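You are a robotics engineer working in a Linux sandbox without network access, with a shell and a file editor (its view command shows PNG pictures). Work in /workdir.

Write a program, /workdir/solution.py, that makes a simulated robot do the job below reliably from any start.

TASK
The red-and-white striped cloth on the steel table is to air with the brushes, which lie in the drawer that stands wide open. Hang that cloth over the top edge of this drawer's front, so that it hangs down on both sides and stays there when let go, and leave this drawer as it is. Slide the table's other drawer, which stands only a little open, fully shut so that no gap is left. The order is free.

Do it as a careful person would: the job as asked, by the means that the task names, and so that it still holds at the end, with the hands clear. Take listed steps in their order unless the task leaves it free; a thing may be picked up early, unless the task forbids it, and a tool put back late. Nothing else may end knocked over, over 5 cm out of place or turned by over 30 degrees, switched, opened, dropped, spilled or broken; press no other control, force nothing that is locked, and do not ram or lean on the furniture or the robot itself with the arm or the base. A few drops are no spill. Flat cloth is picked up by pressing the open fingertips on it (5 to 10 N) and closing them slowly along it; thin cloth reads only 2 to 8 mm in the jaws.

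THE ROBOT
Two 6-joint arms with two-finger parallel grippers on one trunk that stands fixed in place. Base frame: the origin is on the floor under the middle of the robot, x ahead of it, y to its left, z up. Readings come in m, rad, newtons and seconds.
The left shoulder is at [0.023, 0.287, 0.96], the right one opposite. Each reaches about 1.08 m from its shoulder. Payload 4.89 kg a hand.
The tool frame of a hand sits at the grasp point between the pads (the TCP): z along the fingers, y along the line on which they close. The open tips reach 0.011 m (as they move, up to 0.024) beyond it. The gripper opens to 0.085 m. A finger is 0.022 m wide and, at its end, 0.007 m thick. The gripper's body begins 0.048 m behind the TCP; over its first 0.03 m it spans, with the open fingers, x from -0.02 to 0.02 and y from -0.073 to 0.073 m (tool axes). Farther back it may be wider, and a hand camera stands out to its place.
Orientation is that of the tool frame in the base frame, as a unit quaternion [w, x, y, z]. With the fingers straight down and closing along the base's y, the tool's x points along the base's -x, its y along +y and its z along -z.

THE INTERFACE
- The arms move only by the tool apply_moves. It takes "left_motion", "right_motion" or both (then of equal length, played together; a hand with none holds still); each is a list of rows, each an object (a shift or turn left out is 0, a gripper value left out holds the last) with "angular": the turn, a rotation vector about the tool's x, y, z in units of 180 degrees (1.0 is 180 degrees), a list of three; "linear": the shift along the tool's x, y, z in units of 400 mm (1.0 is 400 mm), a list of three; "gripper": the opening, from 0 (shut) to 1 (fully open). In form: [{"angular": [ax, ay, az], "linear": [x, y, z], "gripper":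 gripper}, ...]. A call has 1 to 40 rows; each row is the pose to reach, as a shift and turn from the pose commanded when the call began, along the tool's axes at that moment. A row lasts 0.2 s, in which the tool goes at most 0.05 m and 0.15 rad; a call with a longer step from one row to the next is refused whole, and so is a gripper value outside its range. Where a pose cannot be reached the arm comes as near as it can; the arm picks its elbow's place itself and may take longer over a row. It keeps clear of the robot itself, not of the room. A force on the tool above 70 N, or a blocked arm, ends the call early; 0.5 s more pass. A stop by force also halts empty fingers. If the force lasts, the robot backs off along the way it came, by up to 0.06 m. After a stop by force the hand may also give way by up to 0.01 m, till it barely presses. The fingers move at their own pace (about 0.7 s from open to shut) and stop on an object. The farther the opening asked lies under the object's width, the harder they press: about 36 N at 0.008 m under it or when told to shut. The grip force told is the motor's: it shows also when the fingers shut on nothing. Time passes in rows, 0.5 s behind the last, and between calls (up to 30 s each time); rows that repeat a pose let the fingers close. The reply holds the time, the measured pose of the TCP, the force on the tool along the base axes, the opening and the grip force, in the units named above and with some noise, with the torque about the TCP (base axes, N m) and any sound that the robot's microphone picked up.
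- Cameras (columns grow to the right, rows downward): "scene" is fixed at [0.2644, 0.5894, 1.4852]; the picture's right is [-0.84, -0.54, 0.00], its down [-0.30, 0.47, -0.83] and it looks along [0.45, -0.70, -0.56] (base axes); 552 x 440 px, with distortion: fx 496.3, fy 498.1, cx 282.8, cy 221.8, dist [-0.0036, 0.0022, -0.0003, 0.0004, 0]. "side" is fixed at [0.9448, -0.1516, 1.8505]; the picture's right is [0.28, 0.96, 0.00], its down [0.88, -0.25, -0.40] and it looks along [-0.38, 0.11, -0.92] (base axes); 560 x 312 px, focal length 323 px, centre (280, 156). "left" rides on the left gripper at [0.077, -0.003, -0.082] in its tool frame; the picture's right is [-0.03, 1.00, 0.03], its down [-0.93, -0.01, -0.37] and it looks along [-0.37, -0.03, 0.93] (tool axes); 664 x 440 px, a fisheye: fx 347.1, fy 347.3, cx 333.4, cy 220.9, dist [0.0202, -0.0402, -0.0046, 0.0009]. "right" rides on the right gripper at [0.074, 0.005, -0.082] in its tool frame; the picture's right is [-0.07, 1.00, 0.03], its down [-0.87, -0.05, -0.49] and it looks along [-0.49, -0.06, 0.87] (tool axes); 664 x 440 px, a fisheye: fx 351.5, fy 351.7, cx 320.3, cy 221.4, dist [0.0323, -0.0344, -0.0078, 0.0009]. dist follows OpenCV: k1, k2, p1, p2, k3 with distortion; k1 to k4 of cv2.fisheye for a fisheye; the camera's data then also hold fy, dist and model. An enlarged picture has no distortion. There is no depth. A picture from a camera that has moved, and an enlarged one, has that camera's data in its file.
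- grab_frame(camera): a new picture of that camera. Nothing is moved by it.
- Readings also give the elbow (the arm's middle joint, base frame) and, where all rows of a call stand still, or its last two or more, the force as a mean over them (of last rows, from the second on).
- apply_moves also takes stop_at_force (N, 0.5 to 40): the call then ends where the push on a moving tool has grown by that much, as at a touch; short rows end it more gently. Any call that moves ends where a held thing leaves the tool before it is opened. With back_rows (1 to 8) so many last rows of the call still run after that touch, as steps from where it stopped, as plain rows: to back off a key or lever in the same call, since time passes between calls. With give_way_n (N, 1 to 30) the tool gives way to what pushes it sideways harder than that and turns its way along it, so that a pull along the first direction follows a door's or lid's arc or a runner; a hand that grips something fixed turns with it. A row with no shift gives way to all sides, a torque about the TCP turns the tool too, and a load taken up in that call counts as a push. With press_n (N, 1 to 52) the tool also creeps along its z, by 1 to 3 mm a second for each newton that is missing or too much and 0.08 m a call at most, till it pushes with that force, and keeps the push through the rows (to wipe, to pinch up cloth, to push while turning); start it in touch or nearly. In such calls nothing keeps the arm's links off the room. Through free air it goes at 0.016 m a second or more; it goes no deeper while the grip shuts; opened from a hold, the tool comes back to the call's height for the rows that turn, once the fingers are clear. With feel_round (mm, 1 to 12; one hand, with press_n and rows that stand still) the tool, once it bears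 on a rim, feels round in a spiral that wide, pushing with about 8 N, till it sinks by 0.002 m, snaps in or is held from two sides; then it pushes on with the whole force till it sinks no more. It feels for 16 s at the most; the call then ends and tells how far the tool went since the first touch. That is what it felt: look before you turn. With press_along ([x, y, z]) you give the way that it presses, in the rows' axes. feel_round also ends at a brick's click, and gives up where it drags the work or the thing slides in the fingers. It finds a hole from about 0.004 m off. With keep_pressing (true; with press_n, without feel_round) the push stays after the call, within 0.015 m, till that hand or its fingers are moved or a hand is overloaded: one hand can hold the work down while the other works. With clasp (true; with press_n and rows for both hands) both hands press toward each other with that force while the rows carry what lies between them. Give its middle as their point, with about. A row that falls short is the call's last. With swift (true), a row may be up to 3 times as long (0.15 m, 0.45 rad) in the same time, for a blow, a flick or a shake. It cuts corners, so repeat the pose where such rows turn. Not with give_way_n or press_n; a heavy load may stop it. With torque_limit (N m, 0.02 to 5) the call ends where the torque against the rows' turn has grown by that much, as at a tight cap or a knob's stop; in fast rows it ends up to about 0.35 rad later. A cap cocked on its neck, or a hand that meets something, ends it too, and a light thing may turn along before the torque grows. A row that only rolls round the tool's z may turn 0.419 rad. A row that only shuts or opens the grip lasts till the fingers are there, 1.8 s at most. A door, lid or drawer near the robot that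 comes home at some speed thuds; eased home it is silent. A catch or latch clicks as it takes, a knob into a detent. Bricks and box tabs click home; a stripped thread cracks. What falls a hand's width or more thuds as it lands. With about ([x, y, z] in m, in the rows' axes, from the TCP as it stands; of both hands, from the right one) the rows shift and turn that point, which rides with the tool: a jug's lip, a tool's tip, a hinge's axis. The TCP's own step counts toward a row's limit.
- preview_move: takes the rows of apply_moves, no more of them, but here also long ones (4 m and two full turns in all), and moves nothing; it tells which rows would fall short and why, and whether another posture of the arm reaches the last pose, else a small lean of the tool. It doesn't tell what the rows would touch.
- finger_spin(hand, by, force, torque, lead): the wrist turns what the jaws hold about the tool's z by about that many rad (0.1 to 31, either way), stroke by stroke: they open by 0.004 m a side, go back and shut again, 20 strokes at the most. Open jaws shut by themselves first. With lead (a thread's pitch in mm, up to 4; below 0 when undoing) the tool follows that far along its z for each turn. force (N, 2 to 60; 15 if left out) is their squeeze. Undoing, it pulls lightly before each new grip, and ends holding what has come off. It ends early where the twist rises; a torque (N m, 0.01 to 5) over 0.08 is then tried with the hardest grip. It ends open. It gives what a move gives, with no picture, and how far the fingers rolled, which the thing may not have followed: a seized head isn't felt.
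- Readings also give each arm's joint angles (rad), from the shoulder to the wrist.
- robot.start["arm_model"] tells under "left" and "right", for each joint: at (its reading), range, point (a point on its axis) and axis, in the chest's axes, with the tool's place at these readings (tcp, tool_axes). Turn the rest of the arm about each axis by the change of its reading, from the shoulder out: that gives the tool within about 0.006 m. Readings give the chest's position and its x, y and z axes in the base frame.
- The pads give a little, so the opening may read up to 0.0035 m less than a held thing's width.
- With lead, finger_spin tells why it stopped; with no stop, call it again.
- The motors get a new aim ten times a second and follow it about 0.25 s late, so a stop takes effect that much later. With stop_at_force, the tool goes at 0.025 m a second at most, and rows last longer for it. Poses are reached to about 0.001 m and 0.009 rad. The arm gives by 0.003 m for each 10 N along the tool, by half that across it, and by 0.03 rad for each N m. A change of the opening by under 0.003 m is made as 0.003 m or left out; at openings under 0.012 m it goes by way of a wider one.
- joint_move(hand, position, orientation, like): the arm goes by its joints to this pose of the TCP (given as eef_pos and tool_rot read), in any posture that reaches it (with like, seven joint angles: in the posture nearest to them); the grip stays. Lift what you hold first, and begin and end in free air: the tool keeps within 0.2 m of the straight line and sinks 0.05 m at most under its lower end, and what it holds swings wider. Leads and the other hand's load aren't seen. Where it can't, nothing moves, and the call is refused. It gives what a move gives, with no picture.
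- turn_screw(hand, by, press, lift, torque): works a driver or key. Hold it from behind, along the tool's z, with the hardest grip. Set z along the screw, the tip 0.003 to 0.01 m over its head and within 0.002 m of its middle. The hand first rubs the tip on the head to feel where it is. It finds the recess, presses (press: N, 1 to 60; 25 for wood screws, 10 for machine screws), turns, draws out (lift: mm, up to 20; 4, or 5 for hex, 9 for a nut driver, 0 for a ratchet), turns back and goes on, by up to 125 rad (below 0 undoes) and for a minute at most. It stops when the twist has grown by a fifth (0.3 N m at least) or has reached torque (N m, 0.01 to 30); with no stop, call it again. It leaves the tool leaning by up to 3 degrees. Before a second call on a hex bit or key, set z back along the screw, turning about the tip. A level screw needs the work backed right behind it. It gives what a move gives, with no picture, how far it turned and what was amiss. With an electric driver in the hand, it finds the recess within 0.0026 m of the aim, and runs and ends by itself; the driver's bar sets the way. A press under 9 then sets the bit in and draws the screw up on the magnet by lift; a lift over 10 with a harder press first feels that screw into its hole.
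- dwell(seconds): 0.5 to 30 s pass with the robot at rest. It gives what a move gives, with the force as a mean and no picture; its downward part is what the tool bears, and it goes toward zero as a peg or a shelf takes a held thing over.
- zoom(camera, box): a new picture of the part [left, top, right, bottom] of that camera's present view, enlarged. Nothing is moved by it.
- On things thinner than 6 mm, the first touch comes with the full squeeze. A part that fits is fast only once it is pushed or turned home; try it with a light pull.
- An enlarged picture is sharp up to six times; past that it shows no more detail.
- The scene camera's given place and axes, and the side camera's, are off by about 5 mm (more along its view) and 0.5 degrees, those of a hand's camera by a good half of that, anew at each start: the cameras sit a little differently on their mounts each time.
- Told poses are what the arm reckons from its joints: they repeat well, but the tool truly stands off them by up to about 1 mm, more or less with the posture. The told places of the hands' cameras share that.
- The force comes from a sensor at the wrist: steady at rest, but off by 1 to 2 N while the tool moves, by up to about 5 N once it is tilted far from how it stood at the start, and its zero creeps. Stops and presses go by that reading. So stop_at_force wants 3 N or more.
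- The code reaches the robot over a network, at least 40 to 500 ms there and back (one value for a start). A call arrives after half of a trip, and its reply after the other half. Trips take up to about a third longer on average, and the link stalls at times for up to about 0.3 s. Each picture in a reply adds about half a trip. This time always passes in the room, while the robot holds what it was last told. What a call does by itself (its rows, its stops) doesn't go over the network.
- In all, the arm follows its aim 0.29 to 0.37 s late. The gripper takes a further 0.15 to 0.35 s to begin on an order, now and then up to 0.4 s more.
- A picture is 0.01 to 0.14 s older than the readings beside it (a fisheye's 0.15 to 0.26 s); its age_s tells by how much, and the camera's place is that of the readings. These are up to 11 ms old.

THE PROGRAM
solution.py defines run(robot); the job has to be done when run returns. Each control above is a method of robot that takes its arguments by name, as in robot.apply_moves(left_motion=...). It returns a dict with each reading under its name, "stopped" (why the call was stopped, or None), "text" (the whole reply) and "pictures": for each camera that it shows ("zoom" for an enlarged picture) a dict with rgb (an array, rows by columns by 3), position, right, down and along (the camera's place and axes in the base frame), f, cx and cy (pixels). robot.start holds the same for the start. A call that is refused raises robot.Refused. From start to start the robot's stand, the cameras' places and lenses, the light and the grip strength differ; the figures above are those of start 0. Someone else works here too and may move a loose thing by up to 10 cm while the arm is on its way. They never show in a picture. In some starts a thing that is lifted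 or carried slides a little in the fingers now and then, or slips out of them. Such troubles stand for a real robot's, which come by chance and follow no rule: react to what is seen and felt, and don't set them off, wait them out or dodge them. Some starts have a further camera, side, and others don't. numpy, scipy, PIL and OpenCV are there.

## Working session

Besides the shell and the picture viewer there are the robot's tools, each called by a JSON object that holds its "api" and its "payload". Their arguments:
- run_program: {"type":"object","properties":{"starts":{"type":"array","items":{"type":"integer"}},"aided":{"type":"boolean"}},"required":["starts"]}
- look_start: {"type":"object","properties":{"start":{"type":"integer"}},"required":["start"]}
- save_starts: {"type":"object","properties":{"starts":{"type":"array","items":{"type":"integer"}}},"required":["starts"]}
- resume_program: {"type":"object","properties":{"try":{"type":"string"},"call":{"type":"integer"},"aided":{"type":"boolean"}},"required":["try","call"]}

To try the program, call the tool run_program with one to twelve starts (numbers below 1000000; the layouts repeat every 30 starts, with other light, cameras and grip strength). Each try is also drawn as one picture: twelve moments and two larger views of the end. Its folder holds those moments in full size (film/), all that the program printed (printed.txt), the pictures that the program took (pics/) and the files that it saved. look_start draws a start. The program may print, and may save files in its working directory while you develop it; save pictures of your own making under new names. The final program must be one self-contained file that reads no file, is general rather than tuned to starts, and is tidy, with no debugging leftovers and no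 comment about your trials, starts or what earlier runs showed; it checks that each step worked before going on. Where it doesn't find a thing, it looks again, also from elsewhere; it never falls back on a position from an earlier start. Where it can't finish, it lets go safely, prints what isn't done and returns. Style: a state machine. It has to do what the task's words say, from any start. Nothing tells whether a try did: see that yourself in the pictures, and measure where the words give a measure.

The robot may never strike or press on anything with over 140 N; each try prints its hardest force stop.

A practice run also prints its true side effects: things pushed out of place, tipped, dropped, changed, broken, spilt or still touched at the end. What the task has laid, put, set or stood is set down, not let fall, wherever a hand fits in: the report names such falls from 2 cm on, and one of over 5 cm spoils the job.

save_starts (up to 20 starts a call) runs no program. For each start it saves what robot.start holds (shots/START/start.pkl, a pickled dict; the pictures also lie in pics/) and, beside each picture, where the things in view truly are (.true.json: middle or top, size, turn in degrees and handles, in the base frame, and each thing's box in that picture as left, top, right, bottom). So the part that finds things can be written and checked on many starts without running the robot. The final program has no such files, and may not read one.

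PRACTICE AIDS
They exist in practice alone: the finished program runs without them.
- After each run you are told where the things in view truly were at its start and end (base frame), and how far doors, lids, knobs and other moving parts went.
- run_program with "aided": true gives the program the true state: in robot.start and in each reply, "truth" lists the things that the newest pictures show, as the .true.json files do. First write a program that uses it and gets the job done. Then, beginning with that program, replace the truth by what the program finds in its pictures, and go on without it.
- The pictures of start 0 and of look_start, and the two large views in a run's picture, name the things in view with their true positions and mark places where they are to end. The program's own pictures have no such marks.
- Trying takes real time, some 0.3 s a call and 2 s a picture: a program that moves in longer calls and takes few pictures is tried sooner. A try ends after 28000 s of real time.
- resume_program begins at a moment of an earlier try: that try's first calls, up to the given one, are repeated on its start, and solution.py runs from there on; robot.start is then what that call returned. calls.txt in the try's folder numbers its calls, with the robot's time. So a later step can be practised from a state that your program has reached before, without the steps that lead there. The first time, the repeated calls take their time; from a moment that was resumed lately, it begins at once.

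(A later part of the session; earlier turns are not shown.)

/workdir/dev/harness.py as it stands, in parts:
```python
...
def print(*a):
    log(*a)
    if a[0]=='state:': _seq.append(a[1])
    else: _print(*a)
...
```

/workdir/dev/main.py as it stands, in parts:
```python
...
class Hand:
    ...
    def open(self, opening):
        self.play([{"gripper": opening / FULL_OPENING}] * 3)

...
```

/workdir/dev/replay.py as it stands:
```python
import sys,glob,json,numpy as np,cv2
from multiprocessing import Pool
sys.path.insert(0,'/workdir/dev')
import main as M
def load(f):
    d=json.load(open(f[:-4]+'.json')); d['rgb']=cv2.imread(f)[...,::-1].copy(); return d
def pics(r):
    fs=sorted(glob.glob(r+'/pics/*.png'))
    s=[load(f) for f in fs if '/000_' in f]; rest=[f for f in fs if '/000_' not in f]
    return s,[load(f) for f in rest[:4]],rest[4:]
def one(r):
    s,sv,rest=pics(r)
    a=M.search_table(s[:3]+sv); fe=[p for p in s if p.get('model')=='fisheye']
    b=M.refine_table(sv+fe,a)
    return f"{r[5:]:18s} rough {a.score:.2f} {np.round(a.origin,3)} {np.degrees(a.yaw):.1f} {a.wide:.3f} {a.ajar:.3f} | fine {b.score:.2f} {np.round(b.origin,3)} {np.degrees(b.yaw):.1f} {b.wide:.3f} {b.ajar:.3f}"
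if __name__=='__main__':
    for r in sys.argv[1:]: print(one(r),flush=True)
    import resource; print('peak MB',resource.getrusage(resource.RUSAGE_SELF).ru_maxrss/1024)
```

```bash
cd /workdir && cat dev/main.py
```

```text
"""Hang the red-and-white cloth over the front of the wide-open drawer and shut the other drawer.

Everything is planned in the table frame. Its origin is on the table's front top edge, above the
middle of the wide-open drawer; u points into the table, v to the left and z up.
"""
from collections import Counter, namedtuple
from functools import reduce
from itertools import product

import cv2
import numpy as np
from scipy import ndimage
from scipy.spatial import cKDTree
from scipy.spatial.distance import cdist
from scipy.spatial.transform import Rotation

# Shape of the table and of a shut drawer (m).
APRON_Z = -0.045
FRONT_OUTER_U, FRONT_INNER_U = 0.020, 0.038
FRONT_TOP_Z, FRONT_FOOT_Z, FRONT_WIDTH = -0.053, -0.204, 0.42
HANDLE_U, HANDLE_Z, HANDLE_WIDTH = -0.017, -0.112, 0.16
WALL_V, WALL_TOP_Z, BOTTOM_Z = 0.195, -0.071, -0.188
OTHER_DRAWER_V = -0.5
TABLE_LOW, TABLE_HIGH = np.array([-0.37, -0.71, -0.21]), np.array([0.06, 0.22, 0.01])  # box round all that

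# The gripper (m) and the limit of one call.
FULL_OPENING, PINCH_OPENING, SHUT_TIP = 0.085, 0.070, 0.024
MAX_ROWS = 40
# Room that fingers, knuckles, camera and wrist need: tool x from and to, tool y to either side,
# and the height above the fingertips at which each begins.
HAND_ROOM = ((-0.03, 0.03, 0.065, 0.005), (-0.03, 0.03, 0.078, 0.05),
             (-0.05, 0.11, 0.05, 0.075), (-0.068, 0.068, 0.068, 0.09))

# A plan is a picture redrawn as if its camera looked straight down: rows along u, columns along v.
PLAN_FOCAL, PLAN_MIDDLE = 250.0, 500

ALONG_U = -np.pi / 2  # heading at which the fingers close along u
HEADINGS = np.radians(np.arange(-180, 91, 15))  # those that the wrist can take
FINGERS_DOWN = np.diag([-1.0, 1.0, -1.0])

TableFit = namedtuple("TableFit", "score origin yaw wide ajar")
LEAST_SCORE = 0.8  # of a fit that counts as the table


class GiveUp(Exception):
    """The present part of the job cannot be finished."""


def turn_z(angle):
    return Rotation.from_rotvec([0, 0, angle]).as_matrix()


def blur(image, rows, columns=None):
    return cv2.GaussianBlur(image, (0, 0), sigmaX=columns or rows, sigmaY=rows)


def disc(size):
    return cv2.getStructuringElement(cv2.MORPH_ELLIPSE, (size | 1, size | 1))


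# ---------------------------------------------------------------- cameras

def white_balanced(rgb):
    """The picture with the colour cast taken out that its light, nearly grey parts show."""
    rgb = np.asarray(rgb, np.float32)
    pixels = rgb[::3, ::3].reshape(-1, 3) + 1
    grey = pixels[(pixels.max(1) < 1.45 * pixels.min(1)) & (pixels.max(1) < 250)]
    if len(grey) < 100:
        return rgb
    light = grey[grey[:, 0] >= np.percentile(grey[:, 0], 75)]
    return rgb / np.median(light / light[:, 1:2], axis=0)


class View:
    """A picture with its camera, placed in the frame that origin and yaw describe."""

    def __init__(self, picture, origin=(0, 0, 0), yaw=0.0):
        self.picture = picture
        self.position = (np.asarray(picture["position"]) - origin) @ turn_z(yaw)
        self.axes = np.array([picture[k] for k in ("right", "down", "along")]) @ turn_z(yaw)

    def project(self, points):
        """Pixel columns and rows of points; far outside the picture for those out of view."""
        camera = self.picture
        x, y, z = np.moveaxis((points - self.position) @ self.axes.T, -1, 0)
        radius = np.hypot(x, y) + 1e-12
        angle = np.arctan2(radius, z)
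        if camera.get("model") == "fisheye":
            seen = angle < 1.1
            gain = angle * np.polyval([*camera["dist"][::-1], 1], angle ** 2) / radius
            a, b = x * gain, y * gain
        else:
            seen = angle < 0.9
            a, b = x / np.where(seen, z, 1), y / np.where(seen, z, 1)
            k1, k2, p1, p2, k3 = camera.get("dist", np.zeros(5))
            r2 = a * a + b * b
            gain = np.polyval([k3, k2, k1, 1], r2) + 2 * (p1 * b + p2 * a)
            a, b = a * gain + p2 * r2, b * gain + p1 * r2
        pixels = a * camera["f"] + camera["cx"], b * camera.get("fy", camera["f"]) + camera["cy"]
        return [np.where(seen, p, -1e4).astype(np.float32) for p in pixels]

    def sample(self, points):
        """Colours at a grid of points, and which of the points are in the picture."""
        rgb = white_balanced(self.picture["rgb"])
        image = np.dstack([rgb, np.ones_like(rgb[..., 0])])
        image = cv2.remap(image, *self.project(points), cv2.INTER_LINEAR)
        return image[..., :3], image[..., 3] > 0.999

    def plan(self):
        slopes = np.arange(-PLAN_MIDDLE, PLAN_MIDDLE + 1) / PLAN_FOCAL
        return self.sample(self.position + grid(slopes, slopes, -1.0))

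    def place(self, rows, columns, z):
        """Points at height z that lie behind these pixels of the plan."""
        scale = (self.position[2] - z) / PLAN_FOCAL
        u = self.position[0] + (rows - PLAN_MIDDLE) * scale
        v = self.position[1] + (columns - PLAN_MIDDLE) * scale
        return np.stack(np.broadcast_arrays(u, v, z), -1)

    def plan_pixels(self, points):
        offsets = points - self.position
        return (PLAN_MIDDLE - PLAN_FOCAL * offsets[:, :2] / offsets[:, 2:]).T

    def level(self, plan, corner, step, shape):
        """A plan resampled on a level grid that begins at the point corner."""
        scale = PLAN_FOCAL / (self.position[2] - corner[2])
        row, column = (corner[:2] - self.position[:2]) * scale + PLAN_MIDDLE
        warp = np.array([[scale * step, 0, column], [0, scale * step, row]])
        return cv2.warpAffine(plan, warp, shape[::-1], flags=cv2.INTER_LINEAR | cv2.WARP_INVERSE_MAP)


def grid(u, v, z):
    """Points of a plane: two of the coordinates are ranges, the third is a number."""
    return np.squeeze(np.stack(np.meshgrid(u, v, z, indexing="ij"), -1))


# ---------------------------------------------------------------- finding the table

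def shade_plan(view):
    rgb, seen = view.plan()
    return np.log(rgb.mean(2) + 20), cv2.erode(seen.astype(np.float32), disc(21))


def main_direction(pictures):
    """Direction, within a quarter turn, along which most level edges run."""
    votes = np.zeros(900)
    for picture in pictures:
        shade, seen = shade_plan(View(picture))
        du, dv = np.gradient(blur(shade, 1.5))
        cos2, sin2, energy = (blur(x, 5) for x in (du * du - dv * dv, 2 * du * dv, du * du + dv * dv))
        straightness = seen * (np.hypot(cos2, sin2) / (energy + 2e-5)) ** 8
        tenths = np.round(np.degrees(np.arctan2(sin2, cos2)) * 5).astype(int) % 900
        votes += np.bincount(tenths.ravel(), straightness.ravel(), 900)
    return np.radians(np.argmax(ndimage.gaussian_filter1d(votes, 7, mode="wrap")) / 10)


def edge_volumes(pictures, yaw, low, high, step):
    """For each cell of a box, how clearly the pictures show an edge along v, and one along u."""
    shape = tuple(int(n) for n in np.ceil((high - low) / step))
    volumes = np.zeros((shape[2], *shape[:2], 2), np.float32)
    for picture in pictures:
        view = View(picture, yaw=yaw)
        shade, seen = shade_plan(view)
        width = max(1.0, 0.6 * step * PLAN_FOCAL / max(view.position[2] - (low[2] + high[2]) / 2, 0.3))
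        ridges = []
        for image in (shade, shade.T):
            edge = np.abs(np.gradient(blur(image, 0.7, 5), axis=0))
            edge /= edge + 0.03
            ridges.append(blur(edge, width) - blur(edge, 15 + width, width))
        plan = np.dstack([ridges[0] * seen, ridges[1].T * seen]) / len(pictures)
        for i, layer in enumerate(volumes):
            corner = low + [0, 0, i * step]
            if corner[2] < view.position[2] - 0.08:
                layer += view.level(plan, corner, step, shape[:2])
    return volumes.transpose(3, 1, 2, 0)


def fit_table(pictures, yaw, low, high, step):
    """Best match of the edges of the table and its two drawers, with the origin in a box turned by yaw."""
    counts = np.ceil((high - low) / step).astype(int)
    along_v, along_u = edge_volumes(pictures, yaw, low + TABLE_LOW, high + TABLE_HIGH, step)
    broad, bar, wall = (ndimage.uniform_filter1d(volume, round(length / step), axis) for volume, length, axis
                        in ((along_v, FRONT_WIDTH, 1), (along_v, HANDLE_WIDTH, 1), (along_u, 0.2, 0)))

    def at(volume, *offset):
        corner = np.round((offset - TABLE_LOW) / step).astype(int)
        return volume[tuple(map(slice, corner, corner + counts))]

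    def front(pull, v=OTHER_DRAWER_V):
        outer, inner, handle = FRONT_OUTER_U - pull, FRONT_INNER_U - pull, HANDLE_U - pull
        return (at(broad, outer, v, FRONT_TOP_Z) + at(broad, inner, v, FRONT_TOP_Z)
                + (at(broad, outer, v, FRONT_FOOT_Z) + at(bar, handle, v, HANDLE_Z)) / 2)

    def front_and_walls(pull):
        return front(pull, 0) + sum(at(wall, 0.14 - pull, v, WALL_TOP_Z) for v in (-WALL_V, WALL_V))

    drawers = (front_and_walls, np.arange(0.19, 0.345, step)), (front, np.arange(0.0, 0.18, step))
    score = sum(at(broad, 0.003, v, -0.002) + at(broad, 0.001, v, APRON_Z) for v in (0, OTHER_DRAWER_V))
    score += sum(reduce(np.maximum, map(drawer, pulls)) for drawer, pulls in drawers)
    best = np.unravel_index(np.argmax(score), score.shape)
    return TableFit(float(score[best]), turn_z(yaw) @ (low + step * np.array(best)), yaw,
                    *(max(pulls, key=lambda pull: drawer(pull)[best]) for drawer, pulls in drawers))


def search_table(pictures):
    """Rough fit anywhere in front of the robot."""
    direction = main_direction(pictures)
    fits = [fit_table(pictures, yaw, np.array([0.4, -0.6, 0.7]), np.array([1.1, 0.7, 1.06]), 0.006)
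            for yaw in (direction, direction - np.pi / 2) if abs(yaw) < 1.25]
    return max(fits, key=lambda fit: fit.score)


def refine_table(pictures, rough):
    yaw = main_direction(pictures)
    yaw -= np.pi / 2 * round((yaw - rough.yaw) / (np.pi / 2))
    origin = rough.origin @ turn_z(yaw)
    return fit_table(pictures, yaw, origin - 0.07, origin + 0.07, 0.002)


def yellowness(rgb):
    red, green, blue = np.moveaxis(blur(rgb, 1), -1, 0)
    lead = np.minimum(red, green) - blue
    return np.where(lead > red - green, lead / (green + 20), 0)


def find_brushes(view, wide):
    """Points on top of the brushes: the tall one is yellow, the low one has narrow light parts."""
    points = grid(np.arange(FRONT_INNER_U - wide, 0.0, 0.002), np.arange(-WALL_V, WALL_V, 0.002), -0.15)
    rgb, seen = view.sample(points)
    yellow = (yellowness(rgb) > 0.15) & (rgb[..., 1] > 110)
    light = ndimage.white_tophat(np.log(blur(rgb[..., 1], 1) + 20), 19) > 0.3
    seen[:12] = seen[:, :14] = seen[:, -14:] = False  # the walls mirror the brushes
    tall = ndimage.grey_closing(yellow & seen, 15)
    stem = ndimage.binary_closing(light & seen & ~tall, np.ones((1, 51)))
    points[..., 2] = np.where(tall, -0.10, -0.14)
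    return points[tall | stem | light & seen]


# ---------------------------------------------------------------- finding the cloth

def cloth_mask(rgb, stripe_gap):
    """The reddest patch of stripes with the white between them; stripe_gap is in pixels."""
    red, green, blue = np.moveaxis(blur(rgb, 1), -1, 0)
    redness = (red - green) / (red + 50)
    stripes = (redness > 0.2) & (green - blue < 0.35 * (red - green)) & (red > blue)
    print_on_yellow = ndimage.maximum_filter(yellowness(rgb), 13) > 0.35
    stripes = cv2.morphologyEx((stripes & ~print_on_yellow).astype(np.uint8), cv2.MORPH_OPEN, disc(3))
    patches, count = ndimage.label(cv2.morphologyEx(stripes, cv2.MORPH_CLOSE, disc(stripe_gap)))
    if not count:
        return patches > 0
    strength = np.bincount(patches.ravel(), (stripes * (redness - 0.18) * red).ravel())
    return ndimage.binary_fill_holes(patches == np.argmax(strength))


def cloth_points(views):
    """Points on the cloth that the first view shows, each at the height at which all views agree."""
    plans = [view.plan()[0] for view in views]
    mask = cloth_mask(plans[0], 21)
    if not mask.any():
        return np.zeros((0, 3))
    redness = [blur((p[..., 0] - p[..., 1]) / (p[..., 0] + p[..., 1] + 40), 1) for p in plans]
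    box = ndimage.find_objects(cv2.dilate(mask.astype(np.uint8), disc(25)))[0]
    weight = cv2.dilate(mask[box].astype(np.float32), disc(5))
    heights = np.arange(-0.30, 0.10, 0.003)
    costs = []
    for z in heights:
        corner = views[0].place(box[0].start, box[1].start, z)
        step = (views[0].position[2] - z) / PLAN_FOCAL
        cost = sum(np.minimum(np.abs(view.level(plan, corner, step, weight.shape) - redness[0][box]), 0.2)
                   for view, plan in zip(views[1:], redness[1:]))
        costs.append(blur(cost * weight, 4) + 0.5 * blur(cost * weight, 12))
    z = heights[ndimage.median_filter(np.argmin(costs, 0), 7)][mask[box]]
    return views[0].place(*np.nonzero(mask), z)[z > heights[3]]


def thin_out(points, cell):
    """The first point of each cell, in their order."""
    return points[np.sort(np.unique(np.round(points[:, :3] / cell), axis=0, return_index=True)[1])]


def hem_pinches(cloth):
    """If the cloth lies flat on the table: the pinch along it, across its near short hem.

    It is set toward the fold, where the jaws take both layers: to the left if that side bulges, else to the right.
    """
    top = np.median(cloth[:, 2])
    flat, heights = np.hsplit(cloth[np.abs(cloth[:, 2] - top) < 0.015], [2])
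    corners = cv2.boxPoints(cv2.minAreaRect(flat.astype(np.float32))).astype(float)
    short, long = sorted((corners[1] - corners[0], corners[2] - corners[1]), key=np.linalg.norm)
    filled = len(thin_out(flat, 0.005)) * 0.005 ** 2 > 0.7 * np.linalg.norm(short) * np.linalg.norm(long)
    if abs(top) > 0.025 or len(flat) < 0.85 * len(cloth) or not filled:
        return []
    inward = long / np.linalg.norm(long) * (1 if long[0] > 0 else -1)
    leftward = np.array([-inward[1], inward[0]])
    right, _, left = map(np.mean, np.array_split(heights[np.argsort(flat @ leftward)], 3))
    to_fold = leftward if left > right + 0.0006 else -leftward
    depth = flat @ inward - np.percentile(flat @ inward, 1.5)
    hem = depth < 0.03
    spot = flat[hem].mean(0) + inward * (0.02 - depth[hem].mean()) + to_fold * 0.026
    return [pose(*spot, 0, ALONG_U + np.arctan2(inward[1], inward[0]))] if spot[0] > 0.035 else []


def outlying_pinches(cloth, wide, keep_off):
    """Pinches on a cloth that lies anyhow, with room for the hand; first those that let it hang longest."""
    cloth = thin_out(cloth, 0.008)
    on_table = (cloth[:, 0] > 0.012) & (cloth[:, 2] > -0.03)
    in_drawer = ((cloth[:, 0] > FRONT_INNER_U - wide) & (cloth[:, 0] < 0)
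                 & (np.abs(cloth[:, 1]) < WALL_V) & (cloth[:, 2] < BOTTOM_Z + 0.07))
    spots = np.column_stack([cloth[:, :2], np.where(on_table, 0, BOTTOM_Z)])[on_table | in_drawer]
    if not len(spots):
        return []
    across, along = np.arange(-0.3, 0.3, 0.01), np.arange(FRONT_INNER_U - wide, 0, 0.01)
    obstacles = np.vstack([thin_out(keep_off, 0.008), grid(0, across, 0), grid(along[0], across, FRONT_TOP_Z),
< truncated lines 315-386 >
...from_quat(np.roll(self.reading("tool_rot"), -1)).as_matrix()
        lean = axes[:2, 2] / np.sinc(np.arccos(np.clip(-axes[2, 2], -1, 1)) / np.pi)
        upright = FINGERS_DOWN @ tool_axes(pose(0, 0, 0, 0, *lean)).T @ axes
        position = (self.reading("eef_pos") - self.origin) @ turn_z(self.yaw)
        heading = np.arctan2(-upright[0, 1], upright[1, 1])
        return pose(*position, np.unwrap([HEADINGS.mean(), heading])[1], *lean)

    def rows(self, targets, step=0.04):
        start = last = self.pose
        axes = tool_axes(start)
        rows = []
        for target in targets:
            change = target - last
            count = int(max(np.linalg.norm(change[:3]) / step, np.linalg.norm(change[3:]) / 0.13)) + 1
            for between in np.linspace(last, target, count + 1)[1:]:
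                turn = Rotation.from_matrix(axes.T @ tool_axes(between)).as_rotvec()
                rows.append({"linear": ((between - start)[:3] @ axes / 0.4).tolist(),
                             "angular": (turn / np.pi).tolist()})
            last = target
        return rows

    def play(self, rows, **options):
        self.reply = self.robot.apply_moves(**{f"{self.name}_motion": rows}, **options)

    def move(self, *targets, step=0.04, opening=None, **options):
        """Go through the targets by step metres a row; tells whether the hand arrived."""
        rows = self.rows(targets, step)
        if len(rows) >= MAX_ROWS:
            if len(targets) == 1:
                targets = (self.pose + targets[0]) / 2, targets[0]
            half = len(targets) // 2
            return all(self.move(*part, step=step, opening=opening, **options)
                       for part in (targets[:half], targets[half:]))
        if opening is not None:
            rows[0]["gripper"] = opening / FULL_OPENING
        self.play(rows + rows[-1:], **options)
        return not self.reply["stopped"] and np.linalg.norm((self.pose - targets[-1])[:3]) < 0.015

    def touch(self, target, step, force):
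        """Go toward the target till something pushes back; tells whether it did."""
        self.move(target, step=step, stop_at_force=force)
        return bool(self.reply["stopped"])

    def reaches(self, *targets):
        rows = self.rows(targets, step=0.1)
        rows = rows[::-1][::len(rows) // MAX_ROWS + 1][::-1]
        return "every row is in reach" in self.robot.preview_move(**{f"{self.name}_motion": rows})["text"]

    def rise(self, z):
        target = self.pose
        if target[2] < z - 0.005:
            target[2] = z
            self.move(target, step=0.03)

    def open(self, opening):
        self.play([{"gripper": opening / FULL_OPENING}] * 3)

    def wait(self, seconds):
        self.reply = self.robot.dwell(seconds=seconds)

    def holds(self):
        return 0.001 < self.reading("opening") < 0.022

    def look(self, target=None):
        if target is not None:
            self.move(target, opening=FULL_OPENING)
        return View(self.robot.grab_frame(camera=self.name)["pictures"][self.name], self.origin, self.yaw)


# ---------------------------------------------------------------- the job

class Job:
    """The state machine. Each state does one step, checks it and returns the next state."""

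    def __init__(self, robot):
        self.robot = robot
        self.left, self.right = Hand(robot, "left"), Hand(robot, "right")
        self.pictures = list(robot.start["pictures"].values())
        self.visits = Counter()
        self.undone = {"drawer": "the other drawer is not shut", "cloth": "the cloth is not hung"}
        self.table = self.keep_off = self.edge = self.cloth = self.home = self.grasp = self.length = None

    def run(self):
        state = self.find_table
        while state:
            self.visits[state.__name__] += 1
            print("state:", state.__name__)
            try:
                state = state()
            except (GiveUp, self.robot.Refused) as trouble:
                print("stopped:", trouble)
                state = None if self.visits["withdraw"] else self.withdraw
        print("not done: " + "; ".join(self.undone.values()) if self.undone else "done")

    def adopt(self, fit):
        self.table = fit
        for hand in (self.left, self.right):
            hand.origin, hand.yaw = fit.origin, fit.yaw

    def over_edge(self, u, z):
        """Pose that puts the shut fingertips at this offset from the top edge of the front."""
        return pose(*(self.edge + [u, 0, z + SHUT_TIP]), ALONG_U)

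    def watching(self, u):
        """Pose from which the right hand looks down on the edge from the side, this far inside it."""
        return pose(self.edge[0] + u, self.edge[1] - 0.2, 0.12, np.pi / 2, lean_v=0.55)

    def find_table(self):
        """Fit the table roughly, adding views from other places so that its distance shows."""
        shifts = [pose(0.17, 0, 0.03), pose(-0.2, 0.12, 0.05, 0.3, 0.2), pose(0, -0.24, 0, -0.6)]
        if self.visits["find_table"] > len(shifts):
            raise GiveUp("the table with its two drawers was not found")
        for hand in (self.left, self.right):
            self.pictures.append(hand.look(hand.pose + shifts[self.visits["find_table"] - 1]).picture)
        fit = search_table(self.pictures)
        if fit.score < LEAST_SCORE:
            return self.find_table
        self.adopt(fit)
        return self.survey

    def survey(self):
        """Measure the table from close by till two fits agree, and choose a stretch of edge clear of the brushes."""
        if self.visits["survey"] > 3:
            raise GiveUp("the table could not be measured")
        rough = self.table
        stands = [(self.right, pose(-0.17, OTHER_DRAWER_V + 0.05, 0.13, lean_u=0.1)),
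                  (self.left, pose(0.0, -0.06, 0.16)),
                  (self.left, pose(-rough.wide, 0.08, 0.17)),
                  (self.left, pose(0.06 - rough.wide / 2, 0, 0.17, lean_u=-0.25))]
        self.pictures += [hand.look(stand).picture for hand, stand in stands]
        fit = refine_table([p for p in self.pictures if p.get("model") == "fisheye"], search_table(self.pictures))
        if fit.score < LEAST_SCORE:
            return self.find_table
        self.adopt(fit)
        if np.linalg.norm(fit.origin - rough.origin) > 0.04:
            return self.survey
        self.keep_off = find_brushes(View(self.pictures[-1], fit.origin, fit.yaw), fit.wide)
        u = (FRONT_OUTER_U + FRONT_INNER_U) / 2 - fit.wide
        near = self.keep_off[self.keep_off[:, 0] < u + 0.12]
        v = min((-0.085, 0.085), key=lambda v: np.sum(np.abs(near[:, 1] - v) < 0.07) // 100)
        self.edge = np.array([u, v, FRONT_TOP_Z])
        return self.shut_drawer

    def shut_drawer(self):
        """Push beside the handle with shut fingers, slowly at the end, till the drawer bears on its stop."""
        def before_front(gap, z=HANDLE_Z):
            return pose(FRONT_OUTER_U - SHUT_TIP - gap, OTHER_DRAWER_V + 0.13, z, lean_u=0.9)

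        hand, ajar = self.right, self.table.ajar
        if hand.move(before_front(ajar + 0.07, -0.03), before_front(ajar + 0.02), opening=0):
            hand.touch(before_front(0.02), 0.005, 40)
            for force in (12, 25, 40):
                if hand.touch(before_front(-0.025), 0.0008, force) and hand.pose[0] > before_front(0.012)[0]:
                    del self.undone["drawer"]
                    break
        hand.move(before_front(ajar + 0.02), before_front(ajar + 0.07, 0.1))
        if "drawer" in self.undone and self.visits["shut_drawer"] < 2:
            return self.shut_drawer
        hand.move(self.watching(0), opening=FULL_OPENING)
        return self.find_cloth

    def find_cloth(self):
        """Look at the table and into the drawer; a part of the cloth has to do only if no view shows it whole."""
        if self.visits["find_cloth"] > 8:
            raise GiveUp("the cloth could not be picked up and hung")
        hand = self.left
        hand.rise(0.06)
        stands = [pose(0, 0, 0.2, lean_u=0.25), pose(0.06 - self.table.wide / 2, 0, 0.17, lean_u=-0.25),
                  pose(-0.03, 0.25, 0.25, lean_u=0.2), pose(-0.06, -0.15, 0.25, lean_u=0.2, lean_v=-0.3)]
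        for whole_only, stand in product((True, False), stands):
            first = hand.look(stand)
            rgb, seen = first.plan()
            mask = cloth_mask(rgb, 21)
            if mask.sum() < 1000 or whole_only and not seen[ndimage.maximum_filter(mask, 9)].all():
                continue
            others = [hand.look(stand + shift) for shift in (pose(-0.06, 0.04, 0), pose(-0.03, -0.06, 0))]
            self.cloth = thin_out(cloth_points([first] + others), 0.003)
            if len(self.cloth) > 300:
                if self.home is None:
                    self.home = np.median(self.cloth, axis=0)
                return self.approach
        raise GiveUp("the cloth is neither on the table nor in the drawer")

    def approach(self):
        """Go above the best pinch within reach, and see that the cloth still lies there."""
        hand = self.left
        pinches = hem_pinches(self.cloth) or outlying_pinches(self.cloth, self.table.wide, self.keep_off)
        self.grasp = next((p for p in pinches if hand.reaches(hovering(p), p + pose(0, 0, 0.015))), None)
        if self.grasp is None:
            if np.percentile(self.cloth[:, 0], 2) > 0.04:
                return self.draw_near
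            raise GiveUp("the cloth lies where the hand cannot pinch it")
        if not hand.move(hovering(self.grasp), opening=PINCH_OPENING):
            return self.find_cloth
        view = hand.look()
        around = self.cloth[np.linalg.norm(self.cloth[:, :2] - self.grasp[:2], axis=1) < 0.07]
        there = ndimage.map_coordinates(cloth_mask(view.plan()[0], 45), view.plan_pixels(around), order=0)
        return self.pinch if there.mean() > 0.65 else self.find_cloth

    def draw_near(self):
        """Slide a cloth that is out of the upright hand's reach toward the table's edge."""
        hand = self.left
        nearest = np.percentile(self.cloth[:, 0], 2)
        u, v, _ = self.cloth[self.cloth[:, 0] < nearest + 0.05].mean(0)
        if (hand.move(pose(u, v, 0.06, lean_u=0.55), opening=PINCH_OPENING)
                and hand.touch(pose(u, v, -0.005, lean_u=0.55), 0.003, 4)):
            hand.move(hand.pose - pose(nearest - 0.025, 0, 0), step=0.006, press_n=5,
                      press_along=(-tool_axes(hand.pose)[2]).tolist())
        return self.find_cloth

    def pinch(self):
        """Press the open fingertips on the cloth where it lies on its support, and close them slowly."""
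        hand = self.left
        if (not hand.touch(self.grasp + pose(0, 0, 0.038), 0.005, 6)
                and hand.touch(self.grasp - pose(0, 0, 0.005), 0.003, 4)):
            closing = [{"gripper": float(x)} for x in np.linspace(PINCH_OPENING / FULL_OPENING, 0, 15)]
            hand.play([{}] * 3 + closing + [{}] * 3, press_n=7)
            if hand.holds():
                return self.lift
            hand.open(PINCH_OPENING)
        self.keep_off = np.vstack([self.keep_off, self.grasp[:3] + [0, 0, 0.01]])
        return self.find_cloth

    def lift(self):
        """Carry the cloth over the drawer, and measure from the side how far it hangs down."""
        hand = self.left
        self.right.move(self.watching(0) + pose(0, -0.14, -0.04, lean_v=0.6))
        clear = pose(min(self.grasp[0], -0.06), self.grasp[1], 0.21, self.grasp[3])
        arrived = hand.move(hovering(self.grasp), clear, self.over_edge(0.07, 0.28), step=0.02)
        if not hand.holds():
            return self.find_cloth
        if not arrived:
            raise GiveUp("the cloth could not be carried to the drawer")
        drops = np.arange(0, 0.36, 0.002)
        below = hand.pose[:3] + grid(np.arange(-0.14, 0.14, 0.002), 0, -SHUT_TIP - drops)
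        self.length = drops[cloth_mask(self.right.look().sample(below)[0], 15).any(0)].max(initial=0.1)
        self.visits["drape"] = 0
        return self.drape if self.length > 0.17 else self.lay_back

    def drape(self):
        """Lower the cloth's tail into the drawer and lead its held end round the edge to the outside.

        The arc narrows so that the cloth stays slack. The hand holds on till the tail is seen to hang inside.
        """
        hand = self.left
        self.right.move(self.watching(0))
        outside = 0.066 + 0.25 * max(self.length - 0.22, 0)
        arc = [self.over_edge(-radius * np.sin(angle), radius * np.cos(angle))
               for radius, angle in np.linspace((outside + 0.033, 0), (outside, np.radians(110)), 8)]
        if hand.move(arc[0] + pose(0.05, 0, 0.03), *arc, step=0.015):
            hand.wait(1.5)
            above = self.right.look()
            if over_side_wall(above, self.edge):
                self.edge[1] /= 3  # nearer to the middle of the front
            elif flap_drop(above, self.right.look(self.watching(0.17)), self.edge, 1) > 0.04:
                return self.release
        if hand.holds():
            hand.move(arc[2], self.over_edge(0, 0.2), self.over_edge(0.07, self.length + 0.06), step=0.02)
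        if not hand.holds():
            return self.release
        return self.drape if self.visits["drape"] < 3 else self.lay_back

    def lay_back(self):
        """Lay the cloth back on the table with its free end nearest, for a better hold."""
        hand = self.left
        way = [pose(u, self.home[1], z, ALONG_U, lean_u=0.6) for u, z in
               ((-0.05, self.length + 0.07), (0.08, self.length + 0.05), (0.08, self.length - 0.01), (0.18, 0.05))]
        if not hand.move(*way, step=0.02) and hand.holds():
            raise GiveUp("the cloth could not be laid back")
        hand.open(0.04)
        hand.move(hand.pose + pose(-0.05, 0, 0.08))
        return self.find_cloth

    def release(self):
        hand = self.left
        hand.open(0.026)
        hand.move(hand.pose + pose(-0.01, 0, 0.05), self.over_edge(-0.08, 0.14), step=0.03)
        return self.check_hang

    def check_hang(self):
        outer, above, inner = (self.left.look(self.over_edge(u, 0.12) - pose(0, 0.02, 0))
                               for u in (-0.12, 0.0, 0.17))
        if min(flap_drop(above, outer, self.edge, -1), flap_drop(above, inner, self.edge, 1)) < 0.03:
            return self.find_cloth
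        del self.undone["cloth"]
        return self.withdraw

    def withdraw(self):
        """Take the hands clear; a cloth that is still held is set down in the drawer first."""
        if self.edge is not None:
            if self.left.holds():
                if self.left.move(self.over_edge(0.09, 0.2), step=0.02):
                    self.left.touch(self.over_edge(0.09, -0.08), 0.005, 5)
                self.left.open(0.04)
            self.left.rise(0.06)
            self.right.rise(0.06)
        return None


def run(robot):
    Job(robot).run()
```

```bash
cd /workdir && cat dev/t7.py && ls dev runs | head -100
```

```text
import sys,glob,pickle,numpy as np
sys.path.insert(0,'/workdir/dev')
import main as M, main_v4 as O
from replay import load
d=[];w=[]
for f in sorted(glob.glob('/workdir/dev/cache/*.pkl')):
    T,c,fs,n=pickle.load(open(f,'rb'));T=M.TableFit(*T)
    d.append((M.hem_pinches(c)[0]-O.hem_pinches(c)[0])[1])
    for x in [x for x in fs[n:] if 'right' in x][1::2]:
        if M.over_side_wall(M.View(load(x),T.origin,T.yaw),np.array([0.029-T.wide,0,M.FRONT_TOP_Z])): w.append(x)
print(min(d),max(d),w)
dev:
build.py
cache
cache.py
cam.py
dims.py
dims2.py
e1.py
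e2.py
e3.py
e4.py
e5.py
ed.py
ends.py
fit.py
fit2.py
harness.py
last.py
lib.py
main.py
main_v3.py
main_v4.py
mk.sh
mk4.py
mont.py
pics.py
replay.py
res.py
rough.py
rough_ns.py
sheet.py
summ.py
sweep.py
t1.py
t2.py
t3.py
t5.py
t6.py
t7.py
x1.py
x2.py
x2g.py
x3.py
x4.py

runs:
003_start22
004_start3
005_start14
005_start23
005_start29
005_start3
006_start14
006_start23
006_start3
006_start8
007_start0
007_start1
007_start10
007_start2
007_start20
007_start22
007_start28
007_start4
007_start5
007_start6
007_start7
007_start9
008_start22
009_start0
009_start1
009_start10
009_start11
009_start2
009_start20
009_start28
009_start4
009_start5
009_start6
009_start7
009_start9
010_start8
011_start0
012_start30
012_start31
012_start32
012_start33
012_start34
012_start35
012_start36
012_start37
012_start38
012_start39
012_start40
012_start41
013_start38
014_start38
015_start38
016_start32
016_start38
```

```bash
cd /workdir && sed -n 312,390p dev/main.py
```

```text
    across, along = np.arange(-0.3, 0.3, 0.01), np.arange(FRONT_INNER_U - wide, 0, 0.01)
    obstacles = np.vstack([thin_out(keep_off, 0.008), grid(0, across, 0), grid(along[0], across, FRONT_TOP_Z),
                           grid(along, WALL_V, WALL_TOP_Z), grid(along, -WALL_V, WALL_TOP_Z)])
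    cover = cKDTree(cloth[:, :2])
    merit = np.zeros((len(spots), len(HEADINGS)))
    for i, heading in enumerate(HEADINGS):
        axes = tool_axes(pose(0, 0, 0, heading))
        x, y, depth = np.moveaxis((obstacles - spots[:, None]) @ axes, -1, 0)
        blocked = np.any([(back < x) & (x < ahead) & (np.abs(y) < side) & (-depth > height)
                          for back, ahead, side, height in HAND_ROOM], axis=(0, 2))
        swept = grid([-0.01, 0.01], np.linspace(-0.03, 0.03, 7), 0).reshape(-1, 3) @ axes.T
        on_cloth = np.mean(cover.query((spots[:, None] + swept)[..., :2])[0] < 0.006, axis=1)
        overhangs = (spots[:, 2] == 0) & (spots[:, 0] < 0.012 + swept[:, 0].max())
        merit[:, i] = np.where(blocked | overhangs | (on_cloth < 0.7), -1, 0.05 * on_cloth)
    length = np.percentile(cdist(spots, cloth), 95, axis=1)
    clearance = np.minimum(cdist(spots, obstacles).min(1), 0.1)
    worth = merit.max(1) + length + clearance
    best = np.argsort(-worth)[:np.sum(worth > 0)]
    pinches = np.column_stack([spots, HEADINGS[merit.argmax(1)]])[best]
    return [pose(*pinch) for pinch in thin_out(pinches, 0.025)]


def over_side_wall(above, edge):
    """Whether the cloth, seen from above the edge, reaches out over a side of the drawer."""
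    u, v, _ = above.place(*np.nonzero(cloth_mask(above.plan()[0], 21)), edge[2]).T
    return np.sum((u > edge[0]) & (np.abs(v) > WALL_V + 0.035)) > 200


def flap_drop(above, beside, edge, side):
    """How far the flap on one side of the edge (-1 outside, +1 inside) hangs below it.

    Its hem is where the flap's outermost sight lines from above the edge and from that side meet.
    """
    lines = []
    for view in (above, beside):
        rows = np.nonzero(cloth_mask(view.plan()[0], 21))[0]
        if len(rows) < 1500:
            return 0.0
        slope = (np.percentile(rows, 50 + 49 * side) - PLAN_MIDDLE) / PLAN_FOCAL
        eye = view.position - edge
        lines.append([1, slope, eye[0] + slope * eye[2]])
    u, z = np.linalg.lstsq(np.array(lines)[:, :2], np.array(lines)[:, 2], rcond=None)[0]
    return -z if u * side > 0 and z > -0.3 else 0.0


# ---------------------------------------------------------------- hands

def pose(u, v, z, heading=0.0, lean_u=0.0, lean_v=0.0):
    """Fingers down, turned about z by heading, then tilted so that they point toward +u and +v."""
    return np.array([u, v, z, heading, lean_u, lean_v], float)


def hovering(grasp):
    """The pose straight above a grasp, clear of the table."""
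    return pose(*grasp[:2], 0.06, grasp[3])


def tool_axes(target):
    return Rotation.from_rotvec([target[5], -target[4], 0]).as_matrix() @ turn_z(target[3]) @ FINGERS_DOWN


class Hand:
    """One arm with its gripper and camera, driven in the table frame."""

    def __init__(self, robot, name):
        self.robot, self.name, self.reply = robot, name, robot.start
        self.origin, self.yaw = np.zeros(3), 0.0

    def reading(self, key):
        return self.reply[f"{self.name}_{key}"]

    @property
    def pose(self):
        axes = turn_z(-self.yaw) @ Rotation.from_quat(np.roll(self.reading("tool_rot"), -1)).as_matrix()
        lean = axes[:2, 2] / np.sinc(np.arccos(np.clip(-axes[2, 2], -1, 1)) / np.pi)
        upright = FINGERS_DOWN @ tool_axes(pose(0, 0, 0, 0, *lean)).T @ axes
        position = (self.reading("eef_pos") - self.origin) @ turn_z(self.yaw)
        heading = np.arctan2(-upright[0, 1], upright[1, 1])
        return pose(*position, np.unwrap([HEADINGS.mean(), heading])[1], *lean)
```

```bash
cd /workdir && cat > dev/t8.py <<'EOF'
import sys,glob,pickle,numpy as np,cv2
sys.path.insert(0,'/workdir/dev')
import main as M
out=[]
for f in sorted(glob.glob('/workdir/dev/cache/*.pkl')):
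    T,cloth,fs,n=pickle.load(open(f,'rb'))
    top = np.median(cloth[:, 2])
    flat, heights = np.hsplit(cloth[np.abs(cloth[:, 2] - top) < 0.015], [2])
    corners = cv2.boxPoints(cv2.minAreaRect(flat.astype(np.float32))).astype(float)
    short, long = sorted((corners[1] - corners[0], corners[2] - corners[1]), key=np.linalg.norm)
    inward = long / np.linalg.norm(long) * (1 if long[0] > 0 else -1)
    leftward = np.array([-inward[1], inward[0]])
    right, _, left = map(np.mean, np.array_split(heights[np.argsort(flat @ leftward)], 3))
    out.append((round((left-right)*1000,2),f.split('/')[-1]))
for o in sorted(out): print(o)
EOF
python dev/t8.py
```

```text
(np.float64(-2.43), '026_start2003.pkl')
(np.float64(-2.42), '020_start122.pkl')
(np.float64(-2.22), '026_start2010.pkl')
(np.float64(-2.14), '019_start100.pkl')
(np.float64(-2.14), '027_start2015.pkl')
(np.float64(-2.13), '027_start2011.pkl')
(np.float64(-2.0), '020_start119.pkl')
(np.float64(-1.99), '019_start109.pkl')
(np.float64(-1.98), '019_start110.pkl')
(np.float64(-1.97), '027_start2018.pkl')
(np.float64(-1.95), '027_start2014.pkl')
(np.float64(-1.91), '027_start2020.pkl')
(np.float64(-1.83), '019_start105.pkl')
(np.float64(-1.81), '027_start2017.pkl')
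(np.float64(-1.79), '026_start2009.pkl')
(np.float64(-1.71), '020_start113.pkl')
(np.float64(-1.68), '026_start2002.pkl')
(np.float64(-1.61), '020_start118.pkl')
(np.float64(-1.58), '019_start107.pkl')
(np.float64(-1.58), '026_start2005.pkl')
(np.float64(-1.51), '020_start117.pkl')
(np.float64(-1.46), '020_start112.pkl')
(np.float64(-1.44), '026_start2008.pkl')
(np.float64(-1.38), '019_start111.pkl')
(np.float64(-1.33), '027_start2022.pkl')
(np.float64(-1.32), '020_start115.pkl')
(np.float64(-1.28), '019_start103.pkl')
(np.float64(-1.2), '019_start102.pkl')
(np.float64(-1.14), '026_start2001.pkl')
(np.float64(-1.12), '026_start2004.pkl')
(np.float64(-1.1), '027_start2019.pkl')
(np.float64(-1.08), '027_start2021.pkl')
(np.float64(-0.98), '019_start104.pkl')
(np.float64(-0.97), '027_start2013.pkl')
(np.float64(-0.96), '020_start116.pkl')
(np.float64(-0.9), '019_start108.pkl')
(np.float64(-0.86), '020_start121.pkl')
(np.float64(-0.78), '027_start2012.pkl')
(np.float64(-0.67), '026_start2006.pkl')
(np.float64(-0.63), '019_start101.pkl')
(np.float64(-0.5), '026_start125.pkl')
(np.float64(-0.42), '020_start114.pkl')
(np.float64(-0.25), '020_start120.pkl')
(np.float64(-0.25), '020_start123.pkl')
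(np.float64(-0.06), '027_start2016.pkl')
(np.float64(-0.05), '026_start2007.pkl')
(np.float64(0.02), '019_start106.pkl')
(np.float64(0.63), '026_start2000.pkl')
```

```bash
cd /workdir && sed -i 's/left > right + 0.0006/left > right + 0.001/' dev/main.py && python dev/t7.py && cp dev/main.py solution.py && cp dev/main.py dev/main_v5.py && python -c "import ast;ast.parse(open('solution.py').read())" && wc solution.py
```

```text
-0.02587747109031624 -0.02578766785432047 ['runs/027_start2018/pics/049_right.png']
  685  3885 33167 solution.py
```

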